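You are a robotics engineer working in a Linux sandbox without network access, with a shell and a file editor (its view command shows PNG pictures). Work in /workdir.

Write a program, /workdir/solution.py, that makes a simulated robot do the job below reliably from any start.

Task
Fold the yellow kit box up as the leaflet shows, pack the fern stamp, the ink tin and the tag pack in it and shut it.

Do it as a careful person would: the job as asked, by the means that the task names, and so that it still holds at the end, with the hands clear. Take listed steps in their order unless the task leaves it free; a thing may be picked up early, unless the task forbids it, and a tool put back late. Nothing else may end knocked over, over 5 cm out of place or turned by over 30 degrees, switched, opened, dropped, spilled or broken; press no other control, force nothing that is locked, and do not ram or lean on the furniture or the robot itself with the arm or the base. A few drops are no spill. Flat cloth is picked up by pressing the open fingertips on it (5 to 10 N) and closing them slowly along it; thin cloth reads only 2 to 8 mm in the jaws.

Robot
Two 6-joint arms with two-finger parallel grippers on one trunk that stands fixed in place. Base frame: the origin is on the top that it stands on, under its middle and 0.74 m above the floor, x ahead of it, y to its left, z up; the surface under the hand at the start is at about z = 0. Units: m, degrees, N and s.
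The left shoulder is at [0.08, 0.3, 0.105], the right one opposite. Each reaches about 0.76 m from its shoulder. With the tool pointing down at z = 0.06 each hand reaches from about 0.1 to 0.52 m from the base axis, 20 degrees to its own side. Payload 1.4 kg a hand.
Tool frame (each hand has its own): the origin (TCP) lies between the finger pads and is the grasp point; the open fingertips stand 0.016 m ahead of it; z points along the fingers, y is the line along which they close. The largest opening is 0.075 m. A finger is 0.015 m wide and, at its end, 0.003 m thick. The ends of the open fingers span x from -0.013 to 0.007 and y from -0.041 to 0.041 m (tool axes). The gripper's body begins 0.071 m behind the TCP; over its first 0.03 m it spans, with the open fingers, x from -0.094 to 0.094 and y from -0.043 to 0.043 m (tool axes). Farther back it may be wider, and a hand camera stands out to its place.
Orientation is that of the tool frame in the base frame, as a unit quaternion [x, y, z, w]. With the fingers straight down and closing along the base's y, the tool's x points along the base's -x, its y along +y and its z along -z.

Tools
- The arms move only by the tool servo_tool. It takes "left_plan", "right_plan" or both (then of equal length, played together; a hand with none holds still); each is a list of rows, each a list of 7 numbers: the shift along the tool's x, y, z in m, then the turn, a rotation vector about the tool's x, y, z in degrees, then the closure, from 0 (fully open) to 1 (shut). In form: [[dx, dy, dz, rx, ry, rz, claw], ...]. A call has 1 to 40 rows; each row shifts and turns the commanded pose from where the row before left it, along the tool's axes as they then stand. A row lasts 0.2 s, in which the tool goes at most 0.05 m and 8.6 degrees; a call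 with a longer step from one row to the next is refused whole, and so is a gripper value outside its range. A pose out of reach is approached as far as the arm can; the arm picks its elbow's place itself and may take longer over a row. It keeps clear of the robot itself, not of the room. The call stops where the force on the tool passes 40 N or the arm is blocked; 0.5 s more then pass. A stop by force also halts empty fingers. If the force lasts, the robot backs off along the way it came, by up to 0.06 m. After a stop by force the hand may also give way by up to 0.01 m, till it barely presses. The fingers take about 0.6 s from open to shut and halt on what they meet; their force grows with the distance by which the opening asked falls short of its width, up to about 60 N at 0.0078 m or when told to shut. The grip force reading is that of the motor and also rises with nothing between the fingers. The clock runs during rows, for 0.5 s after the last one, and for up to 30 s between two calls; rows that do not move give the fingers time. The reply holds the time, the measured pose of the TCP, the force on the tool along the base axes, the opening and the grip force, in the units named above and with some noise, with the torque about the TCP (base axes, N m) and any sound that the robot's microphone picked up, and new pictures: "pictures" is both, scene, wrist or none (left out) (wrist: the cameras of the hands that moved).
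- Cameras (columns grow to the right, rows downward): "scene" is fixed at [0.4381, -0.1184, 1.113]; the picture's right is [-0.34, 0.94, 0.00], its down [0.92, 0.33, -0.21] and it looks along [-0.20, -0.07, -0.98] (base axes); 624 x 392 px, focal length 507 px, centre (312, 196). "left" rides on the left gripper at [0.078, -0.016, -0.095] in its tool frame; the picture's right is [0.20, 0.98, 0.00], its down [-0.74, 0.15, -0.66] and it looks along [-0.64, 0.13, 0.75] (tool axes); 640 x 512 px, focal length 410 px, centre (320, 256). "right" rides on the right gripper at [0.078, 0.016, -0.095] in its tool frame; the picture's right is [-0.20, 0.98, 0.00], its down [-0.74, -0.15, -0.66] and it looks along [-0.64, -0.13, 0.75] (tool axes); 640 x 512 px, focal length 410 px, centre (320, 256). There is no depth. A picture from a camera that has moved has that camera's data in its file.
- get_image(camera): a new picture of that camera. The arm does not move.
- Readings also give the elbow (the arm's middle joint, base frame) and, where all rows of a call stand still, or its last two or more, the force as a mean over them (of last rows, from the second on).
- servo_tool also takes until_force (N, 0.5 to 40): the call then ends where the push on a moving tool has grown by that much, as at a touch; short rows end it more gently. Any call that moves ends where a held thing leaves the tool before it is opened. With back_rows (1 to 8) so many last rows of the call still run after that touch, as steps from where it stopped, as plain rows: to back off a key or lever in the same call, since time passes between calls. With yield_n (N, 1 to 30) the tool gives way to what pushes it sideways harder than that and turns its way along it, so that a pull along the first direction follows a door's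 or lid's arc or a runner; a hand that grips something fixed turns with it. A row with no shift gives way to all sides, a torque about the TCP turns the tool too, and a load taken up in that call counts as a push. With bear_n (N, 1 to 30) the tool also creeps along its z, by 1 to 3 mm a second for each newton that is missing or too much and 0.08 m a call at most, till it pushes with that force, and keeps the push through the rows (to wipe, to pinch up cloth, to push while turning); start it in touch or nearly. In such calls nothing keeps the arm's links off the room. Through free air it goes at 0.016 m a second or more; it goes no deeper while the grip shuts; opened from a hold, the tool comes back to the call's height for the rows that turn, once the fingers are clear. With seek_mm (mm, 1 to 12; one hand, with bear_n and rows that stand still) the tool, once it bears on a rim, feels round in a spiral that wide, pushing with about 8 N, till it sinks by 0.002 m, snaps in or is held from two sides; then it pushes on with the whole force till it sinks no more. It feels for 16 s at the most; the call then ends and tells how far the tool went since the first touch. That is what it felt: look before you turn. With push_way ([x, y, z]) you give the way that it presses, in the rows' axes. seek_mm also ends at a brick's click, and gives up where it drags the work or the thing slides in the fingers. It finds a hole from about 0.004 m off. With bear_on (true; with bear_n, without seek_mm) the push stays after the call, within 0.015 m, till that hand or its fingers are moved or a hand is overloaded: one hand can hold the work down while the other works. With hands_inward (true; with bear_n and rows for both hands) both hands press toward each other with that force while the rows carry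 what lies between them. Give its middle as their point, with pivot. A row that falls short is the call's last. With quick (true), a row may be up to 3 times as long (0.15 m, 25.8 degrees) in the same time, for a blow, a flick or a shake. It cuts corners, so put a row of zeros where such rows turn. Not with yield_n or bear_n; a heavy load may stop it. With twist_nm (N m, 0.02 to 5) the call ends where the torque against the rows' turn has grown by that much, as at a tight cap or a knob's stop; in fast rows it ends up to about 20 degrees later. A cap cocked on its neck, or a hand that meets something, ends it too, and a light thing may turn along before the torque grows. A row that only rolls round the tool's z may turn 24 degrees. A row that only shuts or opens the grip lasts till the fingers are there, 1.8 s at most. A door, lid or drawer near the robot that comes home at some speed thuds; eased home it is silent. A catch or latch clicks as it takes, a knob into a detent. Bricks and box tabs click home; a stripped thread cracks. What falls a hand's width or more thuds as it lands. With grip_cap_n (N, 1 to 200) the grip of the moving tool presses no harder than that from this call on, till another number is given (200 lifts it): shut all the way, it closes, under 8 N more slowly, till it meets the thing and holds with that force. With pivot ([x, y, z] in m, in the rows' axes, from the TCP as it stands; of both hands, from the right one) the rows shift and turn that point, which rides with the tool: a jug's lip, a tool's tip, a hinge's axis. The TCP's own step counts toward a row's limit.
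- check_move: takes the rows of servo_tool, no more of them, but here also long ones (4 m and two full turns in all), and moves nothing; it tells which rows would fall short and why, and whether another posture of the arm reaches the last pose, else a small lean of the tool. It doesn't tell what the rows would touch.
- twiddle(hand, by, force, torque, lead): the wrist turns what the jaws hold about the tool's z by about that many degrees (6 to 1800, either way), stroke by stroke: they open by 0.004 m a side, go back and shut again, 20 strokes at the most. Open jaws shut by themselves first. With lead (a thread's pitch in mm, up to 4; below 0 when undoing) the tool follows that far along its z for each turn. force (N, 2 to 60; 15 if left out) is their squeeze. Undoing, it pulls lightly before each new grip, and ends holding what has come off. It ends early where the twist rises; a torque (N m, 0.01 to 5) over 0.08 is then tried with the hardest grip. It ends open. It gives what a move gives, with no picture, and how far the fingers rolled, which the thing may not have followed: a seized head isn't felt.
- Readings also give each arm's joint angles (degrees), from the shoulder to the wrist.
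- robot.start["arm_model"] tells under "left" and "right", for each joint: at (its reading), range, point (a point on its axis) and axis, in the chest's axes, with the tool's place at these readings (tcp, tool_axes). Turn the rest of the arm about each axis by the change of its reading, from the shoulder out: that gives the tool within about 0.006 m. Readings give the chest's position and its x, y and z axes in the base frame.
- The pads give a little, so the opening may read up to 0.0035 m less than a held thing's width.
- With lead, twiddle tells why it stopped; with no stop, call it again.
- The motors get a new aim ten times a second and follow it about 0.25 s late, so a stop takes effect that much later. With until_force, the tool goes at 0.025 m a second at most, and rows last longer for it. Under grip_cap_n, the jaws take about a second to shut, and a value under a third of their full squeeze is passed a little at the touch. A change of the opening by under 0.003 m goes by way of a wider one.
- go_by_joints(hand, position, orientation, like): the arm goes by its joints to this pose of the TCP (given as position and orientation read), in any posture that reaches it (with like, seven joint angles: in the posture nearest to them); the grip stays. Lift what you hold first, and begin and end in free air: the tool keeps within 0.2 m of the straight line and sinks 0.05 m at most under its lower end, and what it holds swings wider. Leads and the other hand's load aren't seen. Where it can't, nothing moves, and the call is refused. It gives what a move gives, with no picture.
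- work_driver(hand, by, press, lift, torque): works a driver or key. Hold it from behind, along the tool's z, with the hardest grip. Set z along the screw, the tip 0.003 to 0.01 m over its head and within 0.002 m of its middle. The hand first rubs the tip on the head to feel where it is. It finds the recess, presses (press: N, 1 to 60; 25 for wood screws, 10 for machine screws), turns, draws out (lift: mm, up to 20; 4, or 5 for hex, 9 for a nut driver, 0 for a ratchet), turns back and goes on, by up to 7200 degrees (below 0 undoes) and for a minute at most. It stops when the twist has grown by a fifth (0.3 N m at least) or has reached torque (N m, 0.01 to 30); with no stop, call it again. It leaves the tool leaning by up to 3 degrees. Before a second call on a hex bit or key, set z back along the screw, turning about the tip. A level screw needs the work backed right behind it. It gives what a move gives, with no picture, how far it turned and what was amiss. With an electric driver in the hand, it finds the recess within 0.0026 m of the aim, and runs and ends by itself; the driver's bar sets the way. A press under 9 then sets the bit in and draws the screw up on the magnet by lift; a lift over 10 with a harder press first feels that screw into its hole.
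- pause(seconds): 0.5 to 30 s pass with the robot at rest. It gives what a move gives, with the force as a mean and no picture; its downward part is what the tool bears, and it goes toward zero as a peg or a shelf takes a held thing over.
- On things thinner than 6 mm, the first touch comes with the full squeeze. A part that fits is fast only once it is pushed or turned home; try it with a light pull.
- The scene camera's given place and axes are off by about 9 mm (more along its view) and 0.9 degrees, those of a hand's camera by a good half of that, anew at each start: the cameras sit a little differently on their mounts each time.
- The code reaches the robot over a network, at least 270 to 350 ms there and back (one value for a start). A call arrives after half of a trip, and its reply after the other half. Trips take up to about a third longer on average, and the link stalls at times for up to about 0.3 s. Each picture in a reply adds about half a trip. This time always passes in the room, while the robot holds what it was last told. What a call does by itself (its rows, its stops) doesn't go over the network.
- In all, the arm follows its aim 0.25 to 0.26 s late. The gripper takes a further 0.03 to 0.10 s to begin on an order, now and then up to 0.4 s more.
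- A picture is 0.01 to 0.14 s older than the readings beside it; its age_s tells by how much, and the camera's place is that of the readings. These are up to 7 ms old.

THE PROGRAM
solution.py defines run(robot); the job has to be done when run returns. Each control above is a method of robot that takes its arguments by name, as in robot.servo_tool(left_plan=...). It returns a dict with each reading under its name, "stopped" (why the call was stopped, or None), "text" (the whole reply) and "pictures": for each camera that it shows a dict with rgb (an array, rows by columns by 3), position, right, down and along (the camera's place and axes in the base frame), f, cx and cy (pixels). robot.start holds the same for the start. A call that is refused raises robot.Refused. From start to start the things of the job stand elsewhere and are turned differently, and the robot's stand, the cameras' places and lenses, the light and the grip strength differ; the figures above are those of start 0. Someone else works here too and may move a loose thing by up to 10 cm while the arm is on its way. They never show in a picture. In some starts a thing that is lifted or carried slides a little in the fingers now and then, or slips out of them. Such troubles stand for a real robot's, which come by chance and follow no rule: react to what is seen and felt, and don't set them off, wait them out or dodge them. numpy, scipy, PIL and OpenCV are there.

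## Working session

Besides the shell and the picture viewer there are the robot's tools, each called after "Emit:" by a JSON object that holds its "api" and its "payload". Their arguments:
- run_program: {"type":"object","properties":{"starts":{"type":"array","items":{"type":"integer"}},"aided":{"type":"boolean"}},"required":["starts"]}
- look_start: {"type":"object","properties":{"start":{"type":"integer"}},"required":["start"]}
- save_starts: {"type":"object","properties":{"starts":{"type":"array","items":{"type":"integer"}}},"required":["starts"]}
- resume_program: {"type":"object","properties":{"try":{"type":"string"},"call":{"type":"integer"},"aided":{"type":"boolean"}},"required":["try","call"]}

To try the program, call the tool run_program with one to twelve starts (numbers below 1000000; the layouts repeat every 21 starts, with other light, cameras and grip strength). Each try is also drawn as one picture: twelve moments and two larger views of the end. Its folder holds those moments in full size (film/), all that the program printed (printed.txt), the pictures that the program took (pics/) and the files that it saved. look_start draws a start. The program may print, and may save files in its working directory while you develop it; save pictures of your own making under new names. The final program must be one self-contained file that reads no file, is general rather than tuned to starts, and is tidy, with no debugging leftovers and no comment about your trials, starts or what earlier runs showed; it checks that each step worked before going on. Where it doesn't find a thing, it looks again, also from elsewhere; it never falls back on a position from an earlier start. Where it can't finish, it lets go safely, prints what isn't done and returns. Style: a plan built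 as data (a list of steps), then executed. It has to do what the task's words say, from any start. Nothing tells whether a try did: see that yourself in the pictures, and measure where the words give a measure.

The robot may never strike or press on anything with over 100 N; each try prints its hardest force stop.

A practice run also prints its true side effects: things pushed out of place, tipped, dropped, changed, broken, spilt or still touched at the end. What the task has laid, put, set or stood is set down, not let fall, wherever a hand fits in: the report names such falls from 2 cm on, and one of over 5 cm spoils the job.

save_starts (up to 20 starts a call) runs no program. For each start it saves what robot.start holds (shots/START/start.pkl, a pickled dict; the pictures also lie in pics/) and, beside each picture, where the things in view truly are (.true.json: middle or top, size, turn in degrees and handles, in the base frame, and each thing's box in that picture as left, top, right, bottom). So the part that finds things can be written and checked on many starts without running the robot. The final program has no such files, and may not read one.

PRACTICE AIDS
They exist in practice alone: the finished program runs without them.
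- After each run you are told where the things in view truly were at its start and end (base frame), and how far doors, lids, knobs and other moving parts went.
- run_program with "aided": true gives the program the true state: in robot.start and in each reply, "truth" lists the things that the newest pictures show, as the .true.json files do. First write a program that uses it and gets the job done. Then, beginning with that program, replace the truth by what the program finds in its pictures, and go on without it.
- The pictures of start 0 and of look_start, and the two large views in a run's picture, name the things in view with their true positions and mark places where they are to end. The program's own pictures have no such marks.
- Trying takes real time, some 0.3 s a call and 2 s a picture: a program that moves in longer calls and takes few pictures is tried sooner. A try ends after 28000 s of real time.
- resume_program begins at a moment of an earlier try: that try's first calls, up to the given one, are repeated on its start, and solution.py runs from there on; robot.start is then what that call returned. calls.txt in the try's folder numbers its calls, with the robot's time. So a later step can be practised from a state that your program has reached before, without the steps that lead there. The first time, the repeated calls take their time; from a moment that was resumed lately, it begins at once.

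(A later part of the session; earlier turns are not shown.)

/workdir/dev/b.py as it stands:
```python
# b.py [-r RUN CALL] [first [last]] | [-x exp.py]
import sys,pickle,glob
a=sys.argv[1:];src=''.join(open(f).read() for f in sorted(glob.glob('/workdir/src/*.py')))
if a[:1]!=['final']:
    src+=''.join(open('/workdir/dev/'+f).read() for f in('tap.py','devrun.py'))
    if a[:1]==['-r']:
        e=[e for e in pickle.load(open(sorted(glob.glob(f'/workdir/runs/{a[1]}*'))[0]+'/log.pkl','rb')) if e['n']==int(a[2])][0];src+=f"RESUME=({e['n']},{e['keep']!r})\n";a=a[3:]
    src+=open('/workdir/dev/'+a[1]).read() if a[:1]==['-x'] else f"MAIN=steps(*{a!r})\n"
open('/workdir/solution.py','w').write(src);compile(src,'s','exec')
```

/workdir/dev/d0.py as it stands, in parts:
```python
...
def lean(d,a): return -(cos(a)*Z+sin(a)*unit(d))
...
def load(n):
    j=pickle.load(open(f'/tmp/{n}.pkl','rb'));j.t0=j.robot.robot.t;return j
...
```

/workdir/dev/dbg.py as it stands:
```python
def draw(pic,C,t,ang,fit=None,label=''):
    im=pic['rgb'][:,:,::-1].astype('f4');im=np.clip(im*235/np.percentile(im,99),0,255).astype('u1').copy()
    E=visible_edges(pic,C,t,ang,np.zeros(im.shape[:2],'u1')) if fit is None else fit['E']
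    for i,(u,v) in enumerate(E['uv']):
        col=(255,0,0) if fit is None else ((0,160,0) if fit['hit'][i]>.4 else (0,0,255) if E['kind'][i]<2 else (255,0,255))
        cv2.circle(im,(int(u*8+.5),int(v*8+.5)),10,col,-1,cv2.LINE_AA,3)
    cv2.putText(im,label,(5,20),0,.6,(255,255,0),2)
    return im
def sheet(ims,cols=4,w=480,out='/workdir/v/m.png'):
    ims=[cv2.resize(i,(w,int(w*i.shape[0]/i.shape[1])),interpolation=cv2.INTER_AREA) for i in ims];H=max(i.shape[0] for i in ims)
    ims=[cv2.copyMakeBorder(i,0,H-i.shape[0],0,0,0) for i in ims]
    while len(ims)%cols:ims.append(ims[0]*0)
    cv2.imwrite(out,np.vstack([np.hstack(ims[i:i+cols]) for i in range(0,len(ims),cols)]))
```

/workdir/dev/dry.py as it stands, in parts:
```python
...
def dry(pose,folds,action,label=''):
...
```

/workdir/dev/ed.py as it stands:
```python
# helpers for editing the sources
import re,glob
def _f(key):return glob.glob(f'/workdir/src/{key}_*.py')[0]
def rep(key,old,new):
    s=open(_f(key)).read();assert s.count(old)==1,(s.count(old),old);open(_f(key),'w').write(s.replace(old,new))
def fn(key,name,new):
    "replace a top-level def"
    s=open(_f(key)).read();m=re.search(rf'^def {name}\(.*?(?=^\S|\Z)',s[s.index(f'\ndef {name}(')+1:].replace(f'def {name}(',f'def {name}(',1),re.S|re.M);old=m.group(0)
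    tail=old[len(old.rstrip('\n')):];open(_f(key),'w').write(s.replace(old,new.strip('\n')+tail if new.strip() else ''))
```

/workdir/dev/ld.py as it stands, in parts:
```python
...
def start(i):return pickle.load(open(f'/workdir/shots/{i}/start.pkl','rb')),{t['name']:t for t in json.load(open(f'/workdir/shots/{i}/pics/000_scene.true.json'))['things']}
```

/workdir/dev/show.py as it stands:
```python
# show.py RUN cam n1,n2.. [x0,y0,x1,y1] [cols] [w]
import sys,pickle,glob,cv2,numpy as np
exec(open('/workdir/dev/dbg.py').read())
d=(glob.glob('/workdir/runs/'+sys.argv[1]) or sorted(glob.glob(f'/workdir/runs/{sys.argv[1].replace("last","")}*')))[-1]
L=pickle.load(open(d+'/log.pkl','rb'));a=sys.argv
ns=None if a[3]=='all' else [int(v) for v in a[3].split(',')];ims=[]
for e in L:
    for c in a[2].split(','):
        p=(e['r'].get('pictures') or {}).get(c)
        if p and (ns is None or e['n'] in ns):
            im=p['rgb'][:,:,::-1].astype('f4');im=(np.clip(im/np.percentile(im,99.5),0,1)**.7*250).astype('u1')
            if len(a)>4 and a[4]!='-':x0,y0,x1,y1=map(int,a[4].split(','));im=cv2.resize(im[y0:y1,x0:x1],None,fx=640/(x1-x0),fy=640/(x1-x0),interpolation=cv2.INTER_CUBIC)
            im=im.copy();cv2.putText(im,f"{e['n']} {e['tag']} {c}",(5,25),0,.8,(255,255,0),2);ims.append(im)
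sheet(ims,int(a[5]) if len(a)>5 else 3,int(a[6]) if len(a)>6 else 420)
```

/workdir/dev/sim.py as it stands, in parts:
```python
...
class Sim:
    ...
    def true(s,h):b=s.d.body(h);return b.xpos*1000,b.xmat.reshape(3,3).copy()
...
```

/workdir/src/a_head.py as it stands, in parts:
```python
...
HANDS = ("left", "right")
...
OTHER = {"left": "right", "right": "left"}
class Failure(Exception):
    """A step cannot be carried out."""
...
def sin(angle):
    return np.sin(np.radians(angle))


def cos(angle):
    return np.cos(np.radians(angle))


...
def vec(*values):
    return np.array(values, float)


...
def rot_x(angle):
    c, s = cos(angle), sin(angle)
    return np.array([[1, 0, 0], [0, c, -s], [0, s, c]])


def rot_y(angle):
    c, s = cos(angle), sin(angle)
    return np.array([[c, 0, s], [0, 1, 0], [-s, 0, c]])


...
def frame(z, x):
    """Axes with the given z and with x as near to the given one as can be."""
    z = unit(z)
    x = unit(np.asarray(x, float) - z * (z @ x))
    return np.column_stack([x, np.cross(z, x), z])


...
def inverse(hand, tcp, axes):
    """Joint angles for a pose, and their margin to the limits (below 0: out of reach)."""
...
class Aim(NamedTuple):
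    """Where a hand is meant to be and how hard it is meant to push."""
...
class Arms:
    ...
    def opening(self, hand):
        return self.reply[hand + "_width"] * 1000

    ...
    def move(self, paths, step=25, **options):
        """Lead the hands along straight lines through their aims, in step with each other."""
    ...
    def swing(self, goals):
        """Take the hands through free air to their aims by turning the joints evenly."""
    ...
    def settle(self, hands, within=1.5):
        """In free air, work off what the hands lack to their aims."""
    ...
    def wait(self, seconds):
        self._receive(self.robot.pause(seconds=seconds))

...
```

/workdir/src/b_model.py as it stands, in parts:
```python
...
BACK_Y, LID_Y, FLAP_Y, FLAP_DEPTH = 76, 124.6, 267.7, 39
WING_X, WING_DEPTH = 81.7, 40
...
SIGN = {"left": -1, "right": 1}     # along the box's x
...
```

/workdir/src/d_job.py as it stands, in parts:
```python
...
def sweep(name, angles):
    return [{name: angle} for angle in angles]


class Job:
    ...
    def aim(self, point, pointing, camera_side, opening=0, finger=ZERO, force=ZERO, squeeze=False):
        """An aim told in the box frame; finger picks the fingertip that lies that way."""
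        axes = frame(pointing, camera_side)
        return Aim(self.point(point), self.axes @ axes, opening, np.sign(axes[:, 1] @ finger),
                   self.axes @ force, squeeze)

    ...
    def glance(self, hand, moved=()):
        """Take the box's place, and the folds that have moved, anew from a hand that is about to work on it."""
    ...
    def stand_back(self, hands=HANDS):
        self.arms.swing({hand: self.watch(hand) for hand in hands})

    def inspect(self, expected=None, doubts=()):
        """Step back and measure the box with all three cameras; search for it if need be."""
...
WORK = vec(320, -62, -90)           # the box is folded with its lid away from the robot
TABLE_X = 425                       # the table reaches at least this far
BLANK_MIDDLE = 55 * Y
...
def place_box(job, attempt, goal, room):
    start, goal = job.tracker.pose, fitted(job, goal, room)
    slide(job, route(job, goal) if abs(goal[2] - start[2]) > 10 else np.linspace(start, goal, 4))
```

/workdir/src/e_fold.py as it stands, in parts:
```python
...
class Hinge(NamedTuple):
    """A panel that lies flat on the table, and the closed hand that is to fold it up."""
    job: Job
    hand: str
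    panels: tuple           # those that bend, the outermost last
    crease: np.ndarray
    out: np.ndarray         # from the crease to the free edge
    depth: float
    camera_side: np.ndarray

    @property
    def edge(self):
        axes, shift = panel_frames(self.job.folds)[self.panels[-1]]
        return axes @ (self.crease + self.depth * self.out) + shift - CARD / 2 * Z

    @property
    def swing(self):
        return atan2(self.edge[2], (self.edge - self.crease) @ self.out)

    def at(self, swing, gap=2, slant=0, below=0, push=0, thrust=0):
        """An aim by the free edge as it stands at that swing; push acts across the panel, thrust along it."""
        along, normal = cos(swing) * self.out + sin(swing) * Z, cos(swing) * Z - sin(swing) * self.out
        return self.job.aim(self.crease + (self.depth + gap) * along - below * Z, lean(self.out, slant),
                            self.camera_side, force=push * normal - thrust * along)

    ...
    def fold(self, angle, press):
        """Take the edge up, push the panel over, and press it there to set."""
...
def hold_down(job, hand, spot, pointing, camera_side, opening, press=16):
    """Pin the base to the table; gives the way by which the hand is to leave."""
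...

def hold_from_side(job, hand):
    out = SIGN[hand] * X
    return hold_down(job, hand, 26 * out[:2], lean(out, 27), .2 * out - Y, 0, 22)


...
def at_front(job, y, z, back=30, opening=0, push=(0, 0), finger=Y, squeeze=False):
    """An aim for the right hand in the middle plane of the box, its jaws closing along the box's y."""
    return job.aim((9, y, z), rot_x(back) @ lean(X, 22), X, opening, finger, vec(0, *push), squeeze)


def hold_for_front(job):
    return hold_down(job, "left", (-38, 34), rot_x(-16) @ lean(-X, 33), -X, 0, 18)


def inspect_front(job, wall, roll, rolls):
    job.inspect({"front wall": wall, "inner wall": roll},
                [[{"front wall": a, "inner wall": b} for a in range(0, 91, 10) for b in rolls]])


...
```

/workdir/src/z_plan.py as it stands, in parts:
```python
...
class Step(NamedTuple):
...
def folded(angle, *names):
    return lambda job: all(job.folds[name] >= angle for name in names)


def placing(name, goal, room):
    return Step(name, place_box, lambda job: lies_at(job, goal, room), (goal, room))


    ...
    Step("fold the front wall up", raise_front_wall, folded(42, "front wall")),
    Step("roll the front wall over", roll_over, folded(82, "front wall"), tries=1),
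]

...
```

Emit:
{"api": "resume_program", "payload": {"try": "051_start7", "call": 312, "aided": true}}

```text
start 7: the program ran to its end; ended at 673 s after 15 calls; force stops 0; side effects: none; picture: runs/053_start7/film.png
truly, at the start (base frame, m): yellow kit box middle [0.264, -0.109, 0.002], turned 32.0 degrees; fern stamp middle [0.378, -0.389, 0.015], turned 90.0 degrees; yellow kit box inside top [0.263, -0.108, 0.003], turned 32.0 degrees; ink tin middle [0.29, -0.39, 0.015], turned 90.0 degrees; tag pack middle [0.202, -0.39, 0.015], turned 90.0 degrees; yellow kit box inner wall middle [0.346, -0.241, 0.002], turned to 0.0 degrees (shut 90.0, open 0.0); yellow t-shirt middle [0.3, 0.234, 0.032], its own corners (two of the hem, then the upper outer ends) [[0.332, 0.212, 0.001], [0.332, 0.232, 0.003], [0.284, 0.324, 0.001], [0.364, 0.172, 0.006]], the middle of its top edge [0.189, 0.2, 0.004], 21% lying open; yellow kit box wall top middle [0.332, -0.218, 0.002], turned to -0.0 degrees (shut 90.0, open 0.0); yellow kit box front wall middle [0.317, -0.195, 0.002], turned to -0.0 degrees (shut 90.0, open 0.0); goods board middle [0.29, -0.39, 0.003], turned 90.0 degrees; yellow kit box right front ear middle [0.412, -0.138, 0.002], turned to -0.0 degrees (shut 90.0, open 0.0); yellow kit box left front ear middle [0.224, -0.255, 0.002], turned to -0.0 degrees (shut 90.0, open 0.0); yellow kit box right lid wing middle [0.243, 0.113, 0.002], turned to 0.0 degrees (shut 90.0, open 0.0); yellow kit box right side middle [0.357, -0.051, 0.002], turned to 0.0 degrees (shut 90.0, open 0.0); yellow kit box left side middle [0.17, -0.168, 0.002], turned to 0.0 degrees (shut 90.0, open 0.0); yellow kit box right back ear middle [0.304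, 0.034, 0.002], turned to 0.0 degrees (shut 90.0, open 0.0)
truly, at the end (base frame, m): yellow kit box middle [0.336, -0.067, 0.002], turned -89.0 degrees; fern stamp middle [0.378, -0.389, 0.015], turned 90.0 degrees; yellow kit box inside top [0.337, -0.067, 0.003], turned -89.0 degrees; ink tin middle [0.29, -0.39, 0.015], turned 90.0 degrees; tag pack middle [0.202, -0.39, 0.015], turned 90.0 degrees; yellow kit box wall top middle [0.262, -0.069, 0.05], turned to 79.9 degrees (shut 90.0, open 0.0); yellow kit box inner wall middle [0.266, -0.068, 0.027], turned to 99.1 degrees (shut 90.0, open 0.0); yellow kit box front wall middle [0.259, -0.069, 0.026], turned to 89.5 degrees (shut 90.0, open 0.0); yellow kit box right side middle [0.338, -0.153, 0.026], turned to 91.5 degrees (shut 90.0, open 0.0); yellow kit box left side middle [0.333, 0.019, 0.026], turned to 91.5 degrees (shut 90.0, open 0.0); yellow t-shirt middle [0.3, 0.234, 0.032], its own corners (two of the hem, then the upper outer ends) [[0.332, 0.212, 0.001], [0.332, 0.232, 0.003], [0.284, 0.324, 0.001], [0.364, 0.172, 0.006]], the middle of its top edge [0.188, 0.2, 0.004], 21% lying open; yellow kit box right back ear middle [0.411, -0.124, 0.025], turned to 88.5 degrees (shut 90.0, open 0.0); yellow kit box left back ear middle [0.407, -0.006, 0.025], turned to 90.7 degrees (shut 90.0, open 0.0); yellow kit box back wall middle [0.436, -0.064, 0.002], turned to -0.1 degrees (shut 90.0, open 0.0); yellow kit box lid middle [0.532, -0.062, 0.001], turned to -0.6 degrees (shut 90.0, open 0.0); yellow kit box right lid wing middle [0.537, -0.162, 0.001], turned to 0.0 degrees (shut 90.0, open 0.0)
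truly, parts that move: yellow kit box inner wall turns from 90 (shut) to 0 (open) degrees: 0 at the start, 0 to 111.9 on the way, 99.1 at the end; yellow kit box wall top turns from 90 (shut) to 0 (open) degrees: -0 at the start, -0 to 98 on the way, 79.9 at the end; yellow kit box front wall turns from 90 (shut) to 0 (open) degrees: -0 at the start, -0 to 90.5 on the way, 89.5 at the end; yellow kit box right front ear turns from 90 (shut) to 0 (open) degrees: -0 at the start, -0 to 91.3 on the way, 89.6 at the end; yellow kit box left front ear turns from 90 (shut) to 0 (open) degrees: -0 at the start, -0 to -0 on the way, -0 at the end; yellow kit box right lid wing turns from 90 (shut) to 0 (open) degrees: 0 at the start, 0 to 0 on the way, 0 at the end; yellow kit box right side turns from 90 (shut) to 0 (open) degrees: 0 at the start, 0 to 91.6 on the way, 91.5 at the end; yellow kit box left side turns from 90 (shut) to 0 (open) degrees: 0 at the start, 0 to 91.6 on the way, 91.5 at the end
```

```bash
cd /workdir; ./o
```

```text
runs/053_start7
#313 t651  act 3.4,-86.7,16.8 lag -0,-2,0 z -22,0 F 1,-2,3 w27.0 g2 box 336,-64,-88 FW=88.7 WT=98.0 IW=55.6
#314 t652  act 3.4,-88.4,16.9 lag -0,-0,-2 z -22,-4 F -0,-1,3 w27.0 g3 box 336,-64,-88 FW=88.9 WT=98.0 IW=59.4
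#315 t654  act 3.1,-87.0,17.8 lag -0,-1,-4 z -22,-4 F 1,-3,3 w8.9 g50 box 336,-64,-88 FW=90.5 WT=69.3 IW=110.8
#316 MAIN t657 lF0,0,-1 w0  box=339,-63,2,-88,0  
#318 t661  act 3.1,-77.4,16.2 lag 1,-5,-0 z -22,-3 F 1,-1,11 w8.9 g22 box 340,-63,-88 FW=90.5 WT=68.6 IW=111.4
#319 t663  act 3.0,-76.7,15.3 lag 2,-12,1 z -22,-7 F -0,-2,8 w11.0 g21 box 346,-62,-88 FW=90.5 WT=75.4 IW=104.9
#320 t665  act 4.1,-77.0,13.9 lag 1,-19,2 z -22,-11 F 1,-3,8 w13.7 g21 box 353,-61,-88 FW=90.5 WT=79.6 IW=100.8
heard: click, click
#321 t666  act 4.6,-78.0,12.6 lag 1,-19,3 z -22,-17 F 1,-4,8 w17.5 g23 box 354,-61,-88 FW=90.5 WT=79.8 IW=100.7
#322 t668  act 4.9,-77.6,12.7 lag 0,-19,3 z -22,-20 F -1,-3,7 w20.1 g22 box 354,-61,-88 FW=90.5 WT=79.8 IW=100.6
#324 t670  act 2.6,-77.5,14.4 lag -1,-1,2 z -22,-0 F -1,1,-1 w9.1 g16 box 336,-67,-89 FW=89.6 WT=80.0 IW=100.4
#325 t671  act 2.5,-66.1,14.3 lag -1,-0,2 z -22,-0 F -1,0,1 w31.2 g0 box 336,-67,-89 FW=89.5 WT=79.9 IW=99.1
#326 t673  act -0.5,-65.0,99.4 lag 2,-3,1 z -22,3 F -1,1,0 w31.2 g0 box 336,-67,-89 FW=89.5 WT=79.9 IW=99.1
== @327 end t=672.8
```

```bash
cd /workdir; cat > /tmp/e.py <<'E'
import sys;sys.path.insert(0,'/workdir/dev')
from ed import *
fn('e','roll_over','''
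def roll_over(job, attempt):
    """Break the inner wall down over the ears with the far finger, pinch it upright and lever its tabs home."""
    arms, hand = job.arms, "right"

    def astride(height, opening, back, squeeze=False):
        return at_front(job, -82, height, back, opening, (0, -2 * (not squeeze)), -Y, squeeze)

    def levering(back, press):
        return at_front(job, -72, 16, back, 9.5 * cos(back) - 24 * sin(back), (0, -press), squeeze=True)

    away = hold_for_front(job)
    arms.swing({hand: at_front(job, -125, 140, 12)})
    job.glance(hand)
    arms.move({hand: at_front(job, -115, 76, 22, 52)}, grip_cap_n=200)
    arms.settle([hand])
    arms.move({hand: [at_front(job, *row) for row in (
        (-90, 78, 25, 52, (.5, 0)), (-64, 78, 25, 52, (1, 0)), (-44, 72, 25, 52, (1.5, 0)), (-37, 60, 22, 52, (1, -1)),
        (-37, 46, 18, 52, (0, -4)), (-42, 33, 14, 48, (-1, -4)), (-52, 23, 10, 38, (-2, -3)))]}, step=6)
    arms.heard = ""
    arms.move({hand: [astride(17, 28, 0), astride(15, 28, -4)]}, step=5)
    arms.move({hand: [astride(14, 11, -4, True)] * 8}, step=8)
    if not 6 < arms.opening(hand) < 13:
        raise Failure("the inner wall does not come upright")
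    arms.move(away)
    job.stand_back(["left"])
    arms.move({hand: [levering(-4, 8)] * 2}, grip_cap_n=20)
    for back in (-18, -27):
        if "click" not in arms.heard:
            arms.move({hand: [levering(back, 8)] * 4}, step=5)
    arms.move({hand: [levering(0, 0)] + [at_front(job, -60, 16, 0, 31)] * 3 + [at_front(job, -62, 100, 4, 31)]}, step=14)
    inspect_front(job, *((90, 180, [180]) if "click" in arms.heard else (52, 120, range(60, 181, 15))))
''')
E
python3 /tmp/e.py; python3 dev/b.py; cat > /tmp/a.py <<'E'
exec(open('/workdir/src/a_head.py').read())
for p in((440,-90,2),(470,-90,2),(470,-130,2),(500,-130,2),(530,-100,2),(430,-90,35),(400,-90,60),(380,-90,130),(330,-90,165),(240,-90,175),(480,-90,130),(340,-90,175)):
    o=[]
    for side,cs in((0,(-1,0,0)),(22,(0,-1,0)),(35,(0,-1,0))):
        ok=[a for a in range(-40,40,2) if inverse('right',(A:=Aim(vec(*p),frame(rot_y(a)@lean(-Y,side),cs))).tcp,A.axes)[1]>2];o.append(max(ok) if ok else None)
    print(p,o)
E
python3 /tmp/a.py
```

```text
Traceback (most recent call last):
  File "/tmp/a.py", line 5, in <module>
    ok=[a for a in range(-40,40,2) if inverse('right',(A:=Aim(vec(*p),frame(rot_y(a)@lean(-Y,side),cs))).tcp,A.axes)[1]>2];o.append(max(ok) if ok else None)
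                                                                                     ^^^^
NameError: name 'lean' is not defined. Did you mean: 'len'?
```

```bash
cd /workdir; sed -i '1a lean=lambda t,a:-cos(a)*Z-sin(a)*unit(t)' /tmp/a.py; python3 /tmp/a.py
```

```text
(440, -90, 2) [6, 20, 24]
(470, -90, 2) [0, 14, 20]
(470, -130, 2) [4, 16, 20]
(500, -130, 2) [-2, 10, 14]
(530, -100, 2) [-12, 2, 8]
(430, -90, 35) [4, 16, 24]
(400, -90, 60) [4, 18, 24]
(380, -90, 130) [-6, 10, 16]
(330, -90, 165) [-10, 8, 16]
(240, -90, 175) [-10, 12, 22]
(480, -90, 130) [-18, -4, 2]
(340, -90, 175) [-12, 4, 12]
```

```bash
cd /workdir; cat > /tmp/e.py <<'E'
import sys;sys.path.insert(0,'/workdir/dev')
from ed import *
rep('e','''    camera_side: np.ndarray

''','''    camera_side: np.ndarray
    aside: float = 0        # the hand leans toward its camera's side
    slant: float = 28       # and at most so far outward

''')
rep('e','''        return self.job.aim(self.crease + (self.depth + gap) * along - below * Z, lean(self.out, slant),
''','''        pointing = cos(self.aside) * lean(self.out, min(slant, self.slant)) - sin(self.aside) * self.camera_side
        return self.job.aim(self.crease + (self.depth + gap) * along - below * Z, pointing,
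''')
rep('e','''def hold_from_side(job, hand):
    out = SIGN[hand] * X
    return hold_down(job, hand, 26 * out[:2], lean(out, 27), .2 * out - Y, 0, 22)''','''def hold_from_side(job, hand, y=0):
    out = SIGN[hand] * X
    return hold_down(job, hand, (26 * SIGN[hand], y), lean(out, 27), .2 * out - Y, 0, 22)''')
rep('d','TABLE_X = 425 ','LID_WORK = vec(200, -62, -90)       # here the lid too lies on the table\nTABLE_X = 425 ')
rep('z',''', tries=1),
''','''),
    placing("draw the lid onto the table", LID_WORK, 225),
    Step("fold the flap in", fold_flap, folded(92, "flap")),
    Step("fold the left wing in", fold_wing, folded(86, "left wing"), ("left",)),
    Step("fold the right wing in", fold_wing, folded(86, "right wing"), ("right",)),
    Step("fold the back wall up", raise_back_wall, folded(22, "back wall")),
''')
E
python3 /tmp/e.py; cat > src/f_lid.py <<'E'


def fold_flap(job, attempt):
    away = hold_down(job, "left", (-42, 185), rot_x(14) @ lean(-X, 33), -X, 0, 22)
    Hinge(job, "right", ("flap",), vec(25, FLAP_Y, 0), Y, FLAP_DEPTH, X, 24, 10).fold(166, 6 + attempt)
    job.stand_back(["right"])
    job.arms.move(away)
    job.inspect({"flap": 100}, [sweep("flap", range(0, 120, 4))])


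def fold_wing(job, attempt, side):
    name, out = side + " wing", SIGN[side] * X
    hinge = Hinge(job, side, (name,), WING_X * out + 196 * Y, out, WING_DEPTH, -Y)
    job.arms.swing({side: hinge.at(0, 15, below=-75)})
    away = hold_from_side(job, OTHER[side], 190)
    hinge.fold(157 + 4 * attempt, 5)
    job.arms.move(away)
    job.stand_back([OTHER[side]])
    job.inspect({name: 92}, [sweep(name, range(0, 112, 4))])


def raise_back_wall(job, attempt):
    """Lift the lid by a wing, so that it bends at the foot of the back wall."""
    arms, hand = job.arms, "right"

    def astride(height, opening, swing=0):
        tilt = rot_x(swing)
        return job.aim(BACK_Y * Y + tilt @ (WING_X, 122, height), rot_x(.85 * swing) @ -Z, -Y, opening,
                       force=tilt @ Z * min(1, swing / 12))

    away = hold_from_side(job, "left", 5)
    arms.swing({hand: astride(100, 40)})
    job.glance(hand)
    arms.move({hand: astride(55, 40)}, grip_cap_n=15)
    arms.settle([hand], 3)
    arms.move({hand: [astride(18, 40), astride(18, 20)] + [astride(18, 0)] * 4}, step=14)
    if not 0 < arms.opening(hand) < 7:
        raise Failure("the wing is not in the hand")
    arms.move({hand: [astride(18, 0, swing) for swing in range(10, 61, 10)]}, step=9)
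    arms.wait(4)
    arms.move({hand: [astride(18, 0, 48), astride(18, 0, 36), astride(18, 20, 36), astride(18, 40, 36),
                      astride(90, 40, 30)]}, step=14)
    job.stand_back([hand])
    arms.move(away)
    job.inspect({"back wall": 32, "lid": 0}, [sweep("back wall", range(0, 60, 2))])
E
python3 dev/b.py; cat > /tmp/a.py <<'E'
exec(open('/workdir/dev/dry.py').read())
F={'left side':91,'right side':91,'flap':20,'left wing':20,'right wing':20}
for p in((200,-62,-90),(190,-115,-90),(212,-62,-90)):
  dry(p,F,lambda j:fold_flap(j,0),'flap');dry(p,F,lambda j:raise_back_wall(j,0),'BW')
  for s in HANDS:dry(p,F,lambda j:fold_wing(j,0,s),s)
  dry((330,-62,-90),F,lambda j:place_box(j,0,vec(*p),0),'slide')
dry((322,-62,-90),{},lambda j:(setattr(j.arms,'opening',lambda h:9),roll_over(j,0)),'roll')
E
python3 /tmp/a.py; cat dev/rep.py | cut -c1-260; grep -n "latch\|click\|slot" dev/sim.py | cut -c1-260
```

```text
flap (200, -62, -90) lift_edge arms 36 lwrist-rbody; fold arms 4 lbody-rbody; fold leanr -12 ; stand_back arms 33 lwrist-rbody
BW (200, -62, -90) 
left (200, -62, -90) 
right (200, -62, -90) 
slide (330, -62, -90) 
flap (190, -115, -90) fold arms 0 lbody-rbody; fold leanr -7 
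BW (190, -115, -90) 
left (190, -115, -90) 
right (190, -115, -90) 
slide (330, -62, -90) 
flap (212, -62, -90) lift_edge leanr -6 ; lift_edge arms 28 lwrist-rfingroot; fold leanr -12 ; fold arms 0 lbody-rbody; stand_back arms 34 lwrist-rbody
BW (212, -62, -90) 
left (212, -62, -90) 
right (212, -62, -90) 
slide (330, -62, -90) 
roll (322, -62, -90) roll_over arms 26 lbody-rbody
import sys;sys.path.insert(0,"/workdir/dev")
import os;os.environ['OMP_NUM_THREADS']=os.environ['OPENBLAS_NUM_THREADS']='1'
import sim as SM,glob,pickle,sys
exec(open('/workdir/dev/ld.py').read())
for _f in sorted(glob.glob('/workdir/src/[d-z]_*.py'))+['/workdir/dev/tap.py','/workdir/dev/devrun.py']:exec(compile(open(_f).read(),_f,'exec'))
cv2.setNumThreads(1)
TAG='a'
def HOOK(job,step):
    if TAG:S=job.robot.robot;rows=S.rows;S.rows=[];S.film=[];pickle.dump((S,job.robot.n,_snap(job)),open(f'/tmp/cp_{TAG}_{step.name}.pkl','wb'));S.rows=rows
def fresh(start,last=None,quiet=False,**k):return run(SM.Sim(start,**k),main=steps('',last),out=None,quiet=quiet)
def again(first,last=None,quiet=False,main=None,tag=None):
    S,n,blob=pickle.load(open(glob.glob(f'/tmp/cp_{tag or TAG}_*{first}*')[0],'rb'));S.start=S.reply();S.t0=S.t
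    return run(S,(n,blob),main or steps(first,last),out=None,quiet=quiet)
73:        s.serr=(turn(rng.normal(size=3)*.5*err),rng.normal(size=3)*[5,5,10]*err);s.cmd={};s.aim={};s.w={};s.t=0;s.sounds=[];s.latched=set()
103:                if 'tab' not in s.latched and p[1]<-68.5 and p[2]<2 and A['FW']>70:s.latched.add('tab');s.sounds.append('click')
```

```bash
cd /workdir; sed -n 1,135p src/c_vision.py; cat dev/show.py | sed -n 5,14p | cut -c1-200
```

```text
# ---------------------------------------------------------------- pictures

class Camera(NamedTuple):
    axes: np.ndarray        # rows: right, down, along
    place: np.ndarray
    focal: float
    centre: np.ndarray

    def project(self, points):
        local = (points - self.place) @ self.axes.T
        return local[..., :2] / np.maximum(local[..., 2:], 1) * self.focal + self.centre

    def carried(self, axes, shift):
        """This camera after a turn about the origin and a shift."""
        return self._replace(axes=self.axes @ axes.T, place=axes @ self.place + shift)

    def within(self, axes, origin):
        """This camera as told in another frame."""
        return self.carried(axes.T, -axes.T @ origin)

    def nudged(self, error, pivot=None):
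        pivot = self.place if pivot is None else pivot
        axes = turn(error[3:])
        return self.carried(axes, pivot - axes @ pivot + error[:3])

    def cover(self, shape, pieces):
        """The pixels that these convex pieces cover."""
        mask = np.zeros(shape, "u1")
        for piece in pieces:
            piece = piece[(piece - self.place) @ self.axes[2] > 8]
            if len(piece) > 2:
                cv2.fillConvexPoly(mask, cv2.convexHull(self.project(piece).clip(-4000, 4000).round().astype("i4")), 1)
        return mask


class Shot:
    """A picture with the readings that go with it."""

    def __init__(self, name, picture, reply):
        self.name = name
        self.camera = Camera(orthonormal(np.array([picture[key] for key in ("right", "down", "along")])),
                             np.array(picture["position"]) * 1000, picture["f"],
                             vec(picture["cx"], picture["cy"]) - .5)
        self.joints = {hand: read_joints(reply, hand) for hand in HANDS}
        self.openings = {hand: reply[hand + "_width"] * 1000 for hand in HANDS}
        self.rgb = cv2.GaussianBlur(np.asarray(picture["rgb"], "f4"), (0, 0), .7)
        red, green, blue = cv2.split(self.rgb)
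        self.yellow = np.clip(((np.minimum(red, green * 1.2) - blue) / (red + 6) - .42) / .2, 0, 1)
        self.light = (red + green) / 2 + 4
        self.hidden = np.zeros(self.light.shape, "u1")


def sample(image, pixels):
    pixels = pixels.astype("f4")
    return cv2.remap(image, pixels[..., 0], pixels[..., 1], cv2.INTER_LINEAR, borderMode=cv2.BORDER_REPLICATE)


def grown(mask, pixels):
    return cv2.dilate(mask.astype("u1"), cv2.getStructuringElement(cv2.MORPH_ELLIPSE, (2 * pixels + 1,) * 2))


# ---------------------------------------------------------------- fitting edges

OUTLINE, CUT, SHADE = range(3)      # card before the room, a cut edge before card, card before card


class Edges(NamedTuple):
    pixels: np.ndarray
    normals: np.ndarray
    weights: np.ndarray
    kinds: np.ndarray
    points: np.ndarray = None       # in the flat blank
    panels: np.ndarray = None


def first_card(frames, eye, points, own, margin=0):
    """The share of the way from the eye to each point at which another panel is met."""
    nearest = np.full(len(points), np.inf)
    for index, (name, (axes, shift)) in enumerate(frames.items()):
        start, rays = (eye - shift) @ axes, (points - eye) @ axes
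        normals, limits = HULLS[name]
        for face in (-CARD / 2, CARD / 2):
            share = (face - start[2]) / np.where(np.abs(rays[:, 2]) < 1e-9, 1e-9, rays[:, 2])
            spots = start[:2] + share[:, None] * rays[:, :2]
            met = (share > 0) & ((spots @ normals.T - limits).max(1) < margin) & (own != index)
            nearest = np.where(met, np.minimum(nearest, share), nearest)
    return nearest


def box_edges(shot, camera, folds):
    """The edges of the box that a camera, told in the box frame, should show."""
    frames = panel_frames(folds)
    parts = []
    for index, (name, (axes, shift)) in enumerate(frames.items()):
        rim = RIMS[name]
        flat = rim[:, :3] + Z * np.sign((camera.place - shift) @ axes[:, 2]) * CARD / 2
        parts.append((flat, flat @ axes.T + shift, rim[:, 3:6] @ axes.T, rim[:, 6:9] @ axes.T,
                      rim[:, 9] > 0, np.full(len(rim), index)))
    columns = [np.concatenate(column) for column in zip(*parts)]
    pixels = camera.project(columns[1])
    seen = ((columns[1] - camera.place) @ camera.axes[2] > 25) \
        & (pixels > 3).all(1) & (pixels < np.array(shot.hidden.shape[::-1]) - 4).all(1)
    seen[seen] = shot.hidden[pixels[seen, 1].astype(int), pixels[seen, 0].astype(int)] == 0
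    flat, points, along, out, crease, own, pixels = (column[seen] for column in columns + [pixels])

    distance = np.linalg.norm(points - camera.place, axis=1)
    scale = camera.focal / distance
    tangents = camera.project(points + along) - pixels
    lengths = np.linalg.norm(tangents, axis=1) + 1e-9
    normals = tangents[:, ::-1] * (1, -1) / lengths[:, None]
    breadth = ((camera.project(points + out) - pixels) * normals).sum(1)
    normals *= np.sign(breadth)[:, None]
    beyond = points + normals @ camera.axes[:2] * (4 + 2 / scale)[:, None]
    backed = np.isfinite(first_card(frames, camera.place, beyond, own))
    cut_width = (out * (camera.place - points)).sum(1) / distance * CARD * scale
    kinds = np.where(backed, np.where(cut_width > 1.2, CUT, SHADE), OUTLINE)
    seen = (first_card(frames, camera.place, points, own, .5) > 1 - 2.5 / distance) \
        & (np.abs(breadth) > .12 * scale) & ~(backed & crease)
    return Edges(*(column[seen] for column in (pixels, normals, np.minimum(1, lengths / 1.5), kinds, flat, own)))


def profiles(image, edges, reach):
    """The image across each edge point."""
    pixels = edges.pixels[:, None] + edges.normals[:, None] * np.arange(-reach - 4, reach + 5)[:, None]
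    aside = edges.normals[:, None, ::-1] * (-1.5, 1.5)
    return sum(sample(image, pixels + k * aside) for k in (-1, 0, 1)) / 3


def strongest(steps, belief):
    """The four likeliest edges of each profile: how likely each is, and where."""
    before, middle, after = steps[:, :-2], steps[:, 1:-1], steps[:, 2:]
    belief = np.minimum(2, belief[:, 1:-1]) * ((middle >= before) & (middle > after))
    fine = np.clip(.5 * (before - after) / np.minimum(before - 2 * middle + after, -1e-6), -.5, .5)
    places = np.arange(middle.shape[1]) - middle.shape[1] // 2 + fine
L=pickle.load(open(d+'/log.pkl','rb'));a=sys.argv
ns=None if a[3]=='all' else [int(v) for v in a[3].split(',')];ims=[]
for e in L:
    for c in a[2].split(','):
        p=(e['r'].get('pictures') or {}).get(c)
        if p and (ns is None or e['n'] in ns):
            im=p['rgb'][:,:,::-1].astype('f4');im=(np.clip(im/np.percentile(im,99.5),0,1)**.7*250).astype('u1')
            if len(a)>4 and a[4]!='-':x0,y0,x1,y1=map(int,a[4].split(','));im=cv2.resize(im[y0:y1,x0:x1],None,fx=640/(x1-x0),fy=640/(x1-x0),interpolation=cv2.INTER_CUBIC)
            im=im.copy();cv2.putText(im,f"{e['n']} {e['tag']} {c}",(5,25),0,.8,(255,255,0),2);ims.append(im)
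sheet(ims,int(a[5]) if len(a)>5 else 3,int(a[6]) if len(a)>6 else 420)
```

```bash
cd /workdir; python3 - <<'E'
import pickle,cv2,numpy as np,json,glob
rows=[]
for s in (5,7,10):
    st=pickle.load(open(f'shots/{s}/start.pkl','rb'));rows.append(cv2.resize(st['pictures']['right']['rgb'],(420,336)))
top=np.hstack(rows);r=[]
for s in (0,1,3,5,13,22,30):
    st=pickle.load(open(f'shots/{s}/start.pkl','rb'));p=st['pictures']['scene'];T=json.load(open(glob.glob(f'shots/{s}/pics/*scene.true.json')[0]));T=T if isinstance(T,list) else T.get('things',T)
    c=np.array([t for t in T if t['name']=='ink tin'][0]['centre'])-p['position'];u=int(p['cx']+p['f']*(c@p['right'])/(c@p['along']));v=int(p['cy']+p['f']*(c@p['down'])/(c@p['along']))
    r.append(cv2.resize(p['rgb'][v-62:v+62,u-36:u+36],(180,310),interpolation=cv2.INTER_CUBIC))
cv2.imwrite('v/m.png',np.vstack([top,np.hstack(r)])[...,::-1])
print([t for t in T if t['name'] in('ink tin','fern stamp','tag pack') or 'goal' in t['name']][:4])
E
```

```text
[{'name': 'fern stamp', 'centre': [0.301, -0.481, 0.015], 'size': [0.044, 0.044, 0.018], 'yaw': 72.0, 'tilt': 0, 'foot_top_z': [0.006, 0.024], 'box': [201, 127, 225, 151]}, {'name': 'ink tin', 'centre': [0.217, -0.455, 0.015], 'size': [0.062, 0.042, 0.017], 'yaw': 72.0, 'tilt': 0, 'foot_top_z': [0.006, 0.023], 'box': [235, 112, 260, 141]}, {'name': 'tag pack', 'centre': [0.133, -0.428, 0.015], 'size': [0.07, 0.04, 0.017], 'yaw': 72.0, 'tilt': 0, 'foot_top_z': [0.006, 0.023], 'box': [269, 98, 295, 130]}]
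```

View /workdir/v/m.png

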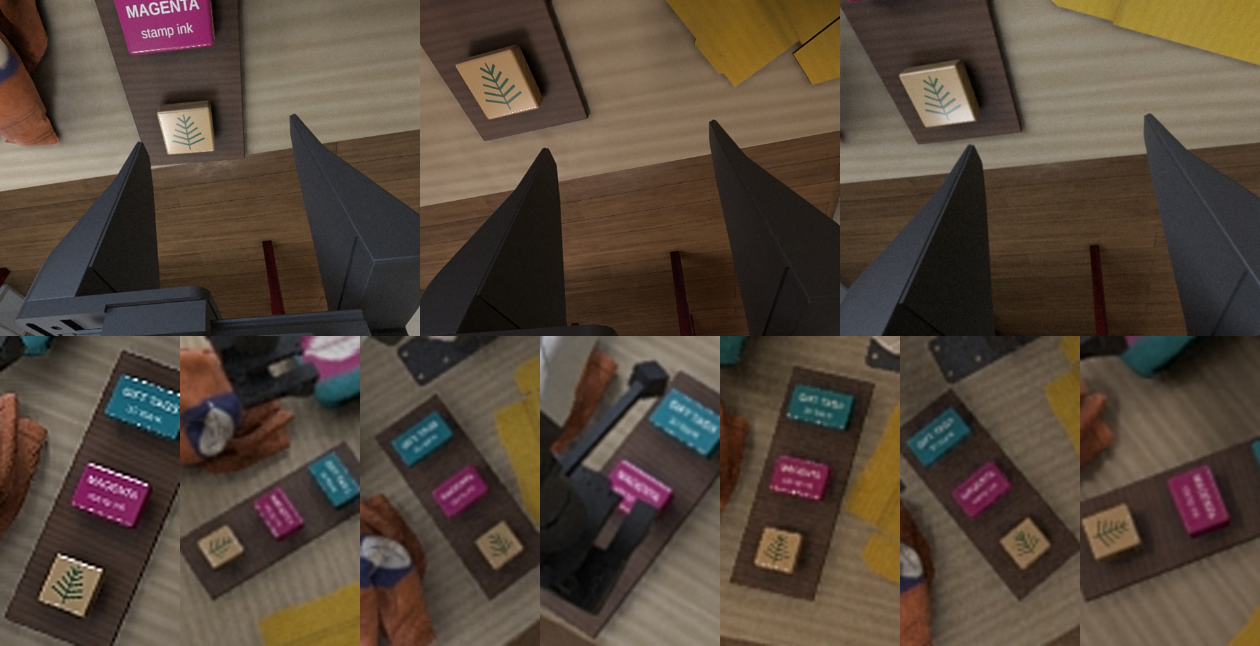

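```bash
cd /workdir; grep -n -A22 "^CELL" src/c_vision.py; grep -n -A16 "    def camera(self" src/c_vision.py; grep -n "hidden" src/c_vision.py | cut -c1-170
```

```text
236:CELL = 3
237-GRID_X, GRID_Y = np.arange(-60, 760, CELL), np.arange(-720, 560, CELL)
238-
239-
240-def cell_of(points):
241-    """Column and row in a map of the table."""
242-    return (np.asarray(points)[..., 1::-1] - (GRID_Y[0], GRID_X[0])) / CELL
243-
244-
245-def from_above(image, camera, height=0, outside=0):
246-    """A picture laid out on a level plane: rows along x, columns along y."""
247-    x, y = np.meshgrid(GRID_X, GRID_Y, indexing="ij")
248-    pixels = camera.project(np.dstack([x, y, np.full(x.shape, height)])).astype("f4")
249-    return cv2.remap(image.astype("f4"), pixels[..., 0], pixels[..., 1], cv2.INTER_LINEAR, borderValue=outside)
250-
251-
252-def stencil(outlines, radius):
253-    """A small map, with the origin in its middle, in which the outlines are filled."""
254-    half = int(radius / CELL)
255-    mask = np.zeros((2 * half + 1,) * 2, "u1")
256-    for outline in outlines:
257-        cv2.fillPoly(mask, [(outline[:, 1::-1] / CELL + half).round().astype("i4")], 1)
258-    return mask
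306:    def camera(self, shot, state=None, error=np.zeros(6)):
307-        state = self.state if state is None else state
308-        if shot.name == "scene":
309-            return shot.camera.nudged(state[self.SCENE]).nudged(error, vec(*state[:2], 0))
310-        given = self.given_mounts[shot.name]
311-        axes = shot.camera.axes.T @ given.axes
312-        read = inverse(shot.name, shot.camera.place - axes @ given.place, axes)[0]
313-        tcp, axes = forward(shot.name, read + state[self.OFFSETS[shot.name]])
314-        return self.mounts[shot.name].carried(axes, tcp).nudged(error, tcp)
315-
316-    def box_view(self, shot, state, error=np.zeros(6)):
317-        """The camera in the box frame, and the folds."""
318-        camera = self.camera(shot, state, error).within(rot_z(state[2]), vec(*state[:2], 0))
319-        return camera, dict(zip(FOLDS, state[self.ANGLES]))
320-
321-    def mark_arms(self, shot):
322-        pieces = [piece for hand in HANDS for piece in arm_shapes(
51:        self.hidden = np.zeros(self.light.shape, "u1")
103:        & (pixels > 3).all(1) & (pixels < np.array(shot.hidden.shape[::-1]) - 4).all(1)
104:    seen[seen] = shot.hidden[pixels[seen, 1].astype(int), pixels[seen, 0].astype(int)] == 0
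324:        shot.hidden = grown(self.camera(shot).cover(shot.light.shape, pieces), 5)
334:        chart = from_above((shot.yellow - .5) * (1 - shot.hidden), camera)
383:            area = camera.cover(shot.light.shape, panel_corners(folds)) > shot.hidden
```

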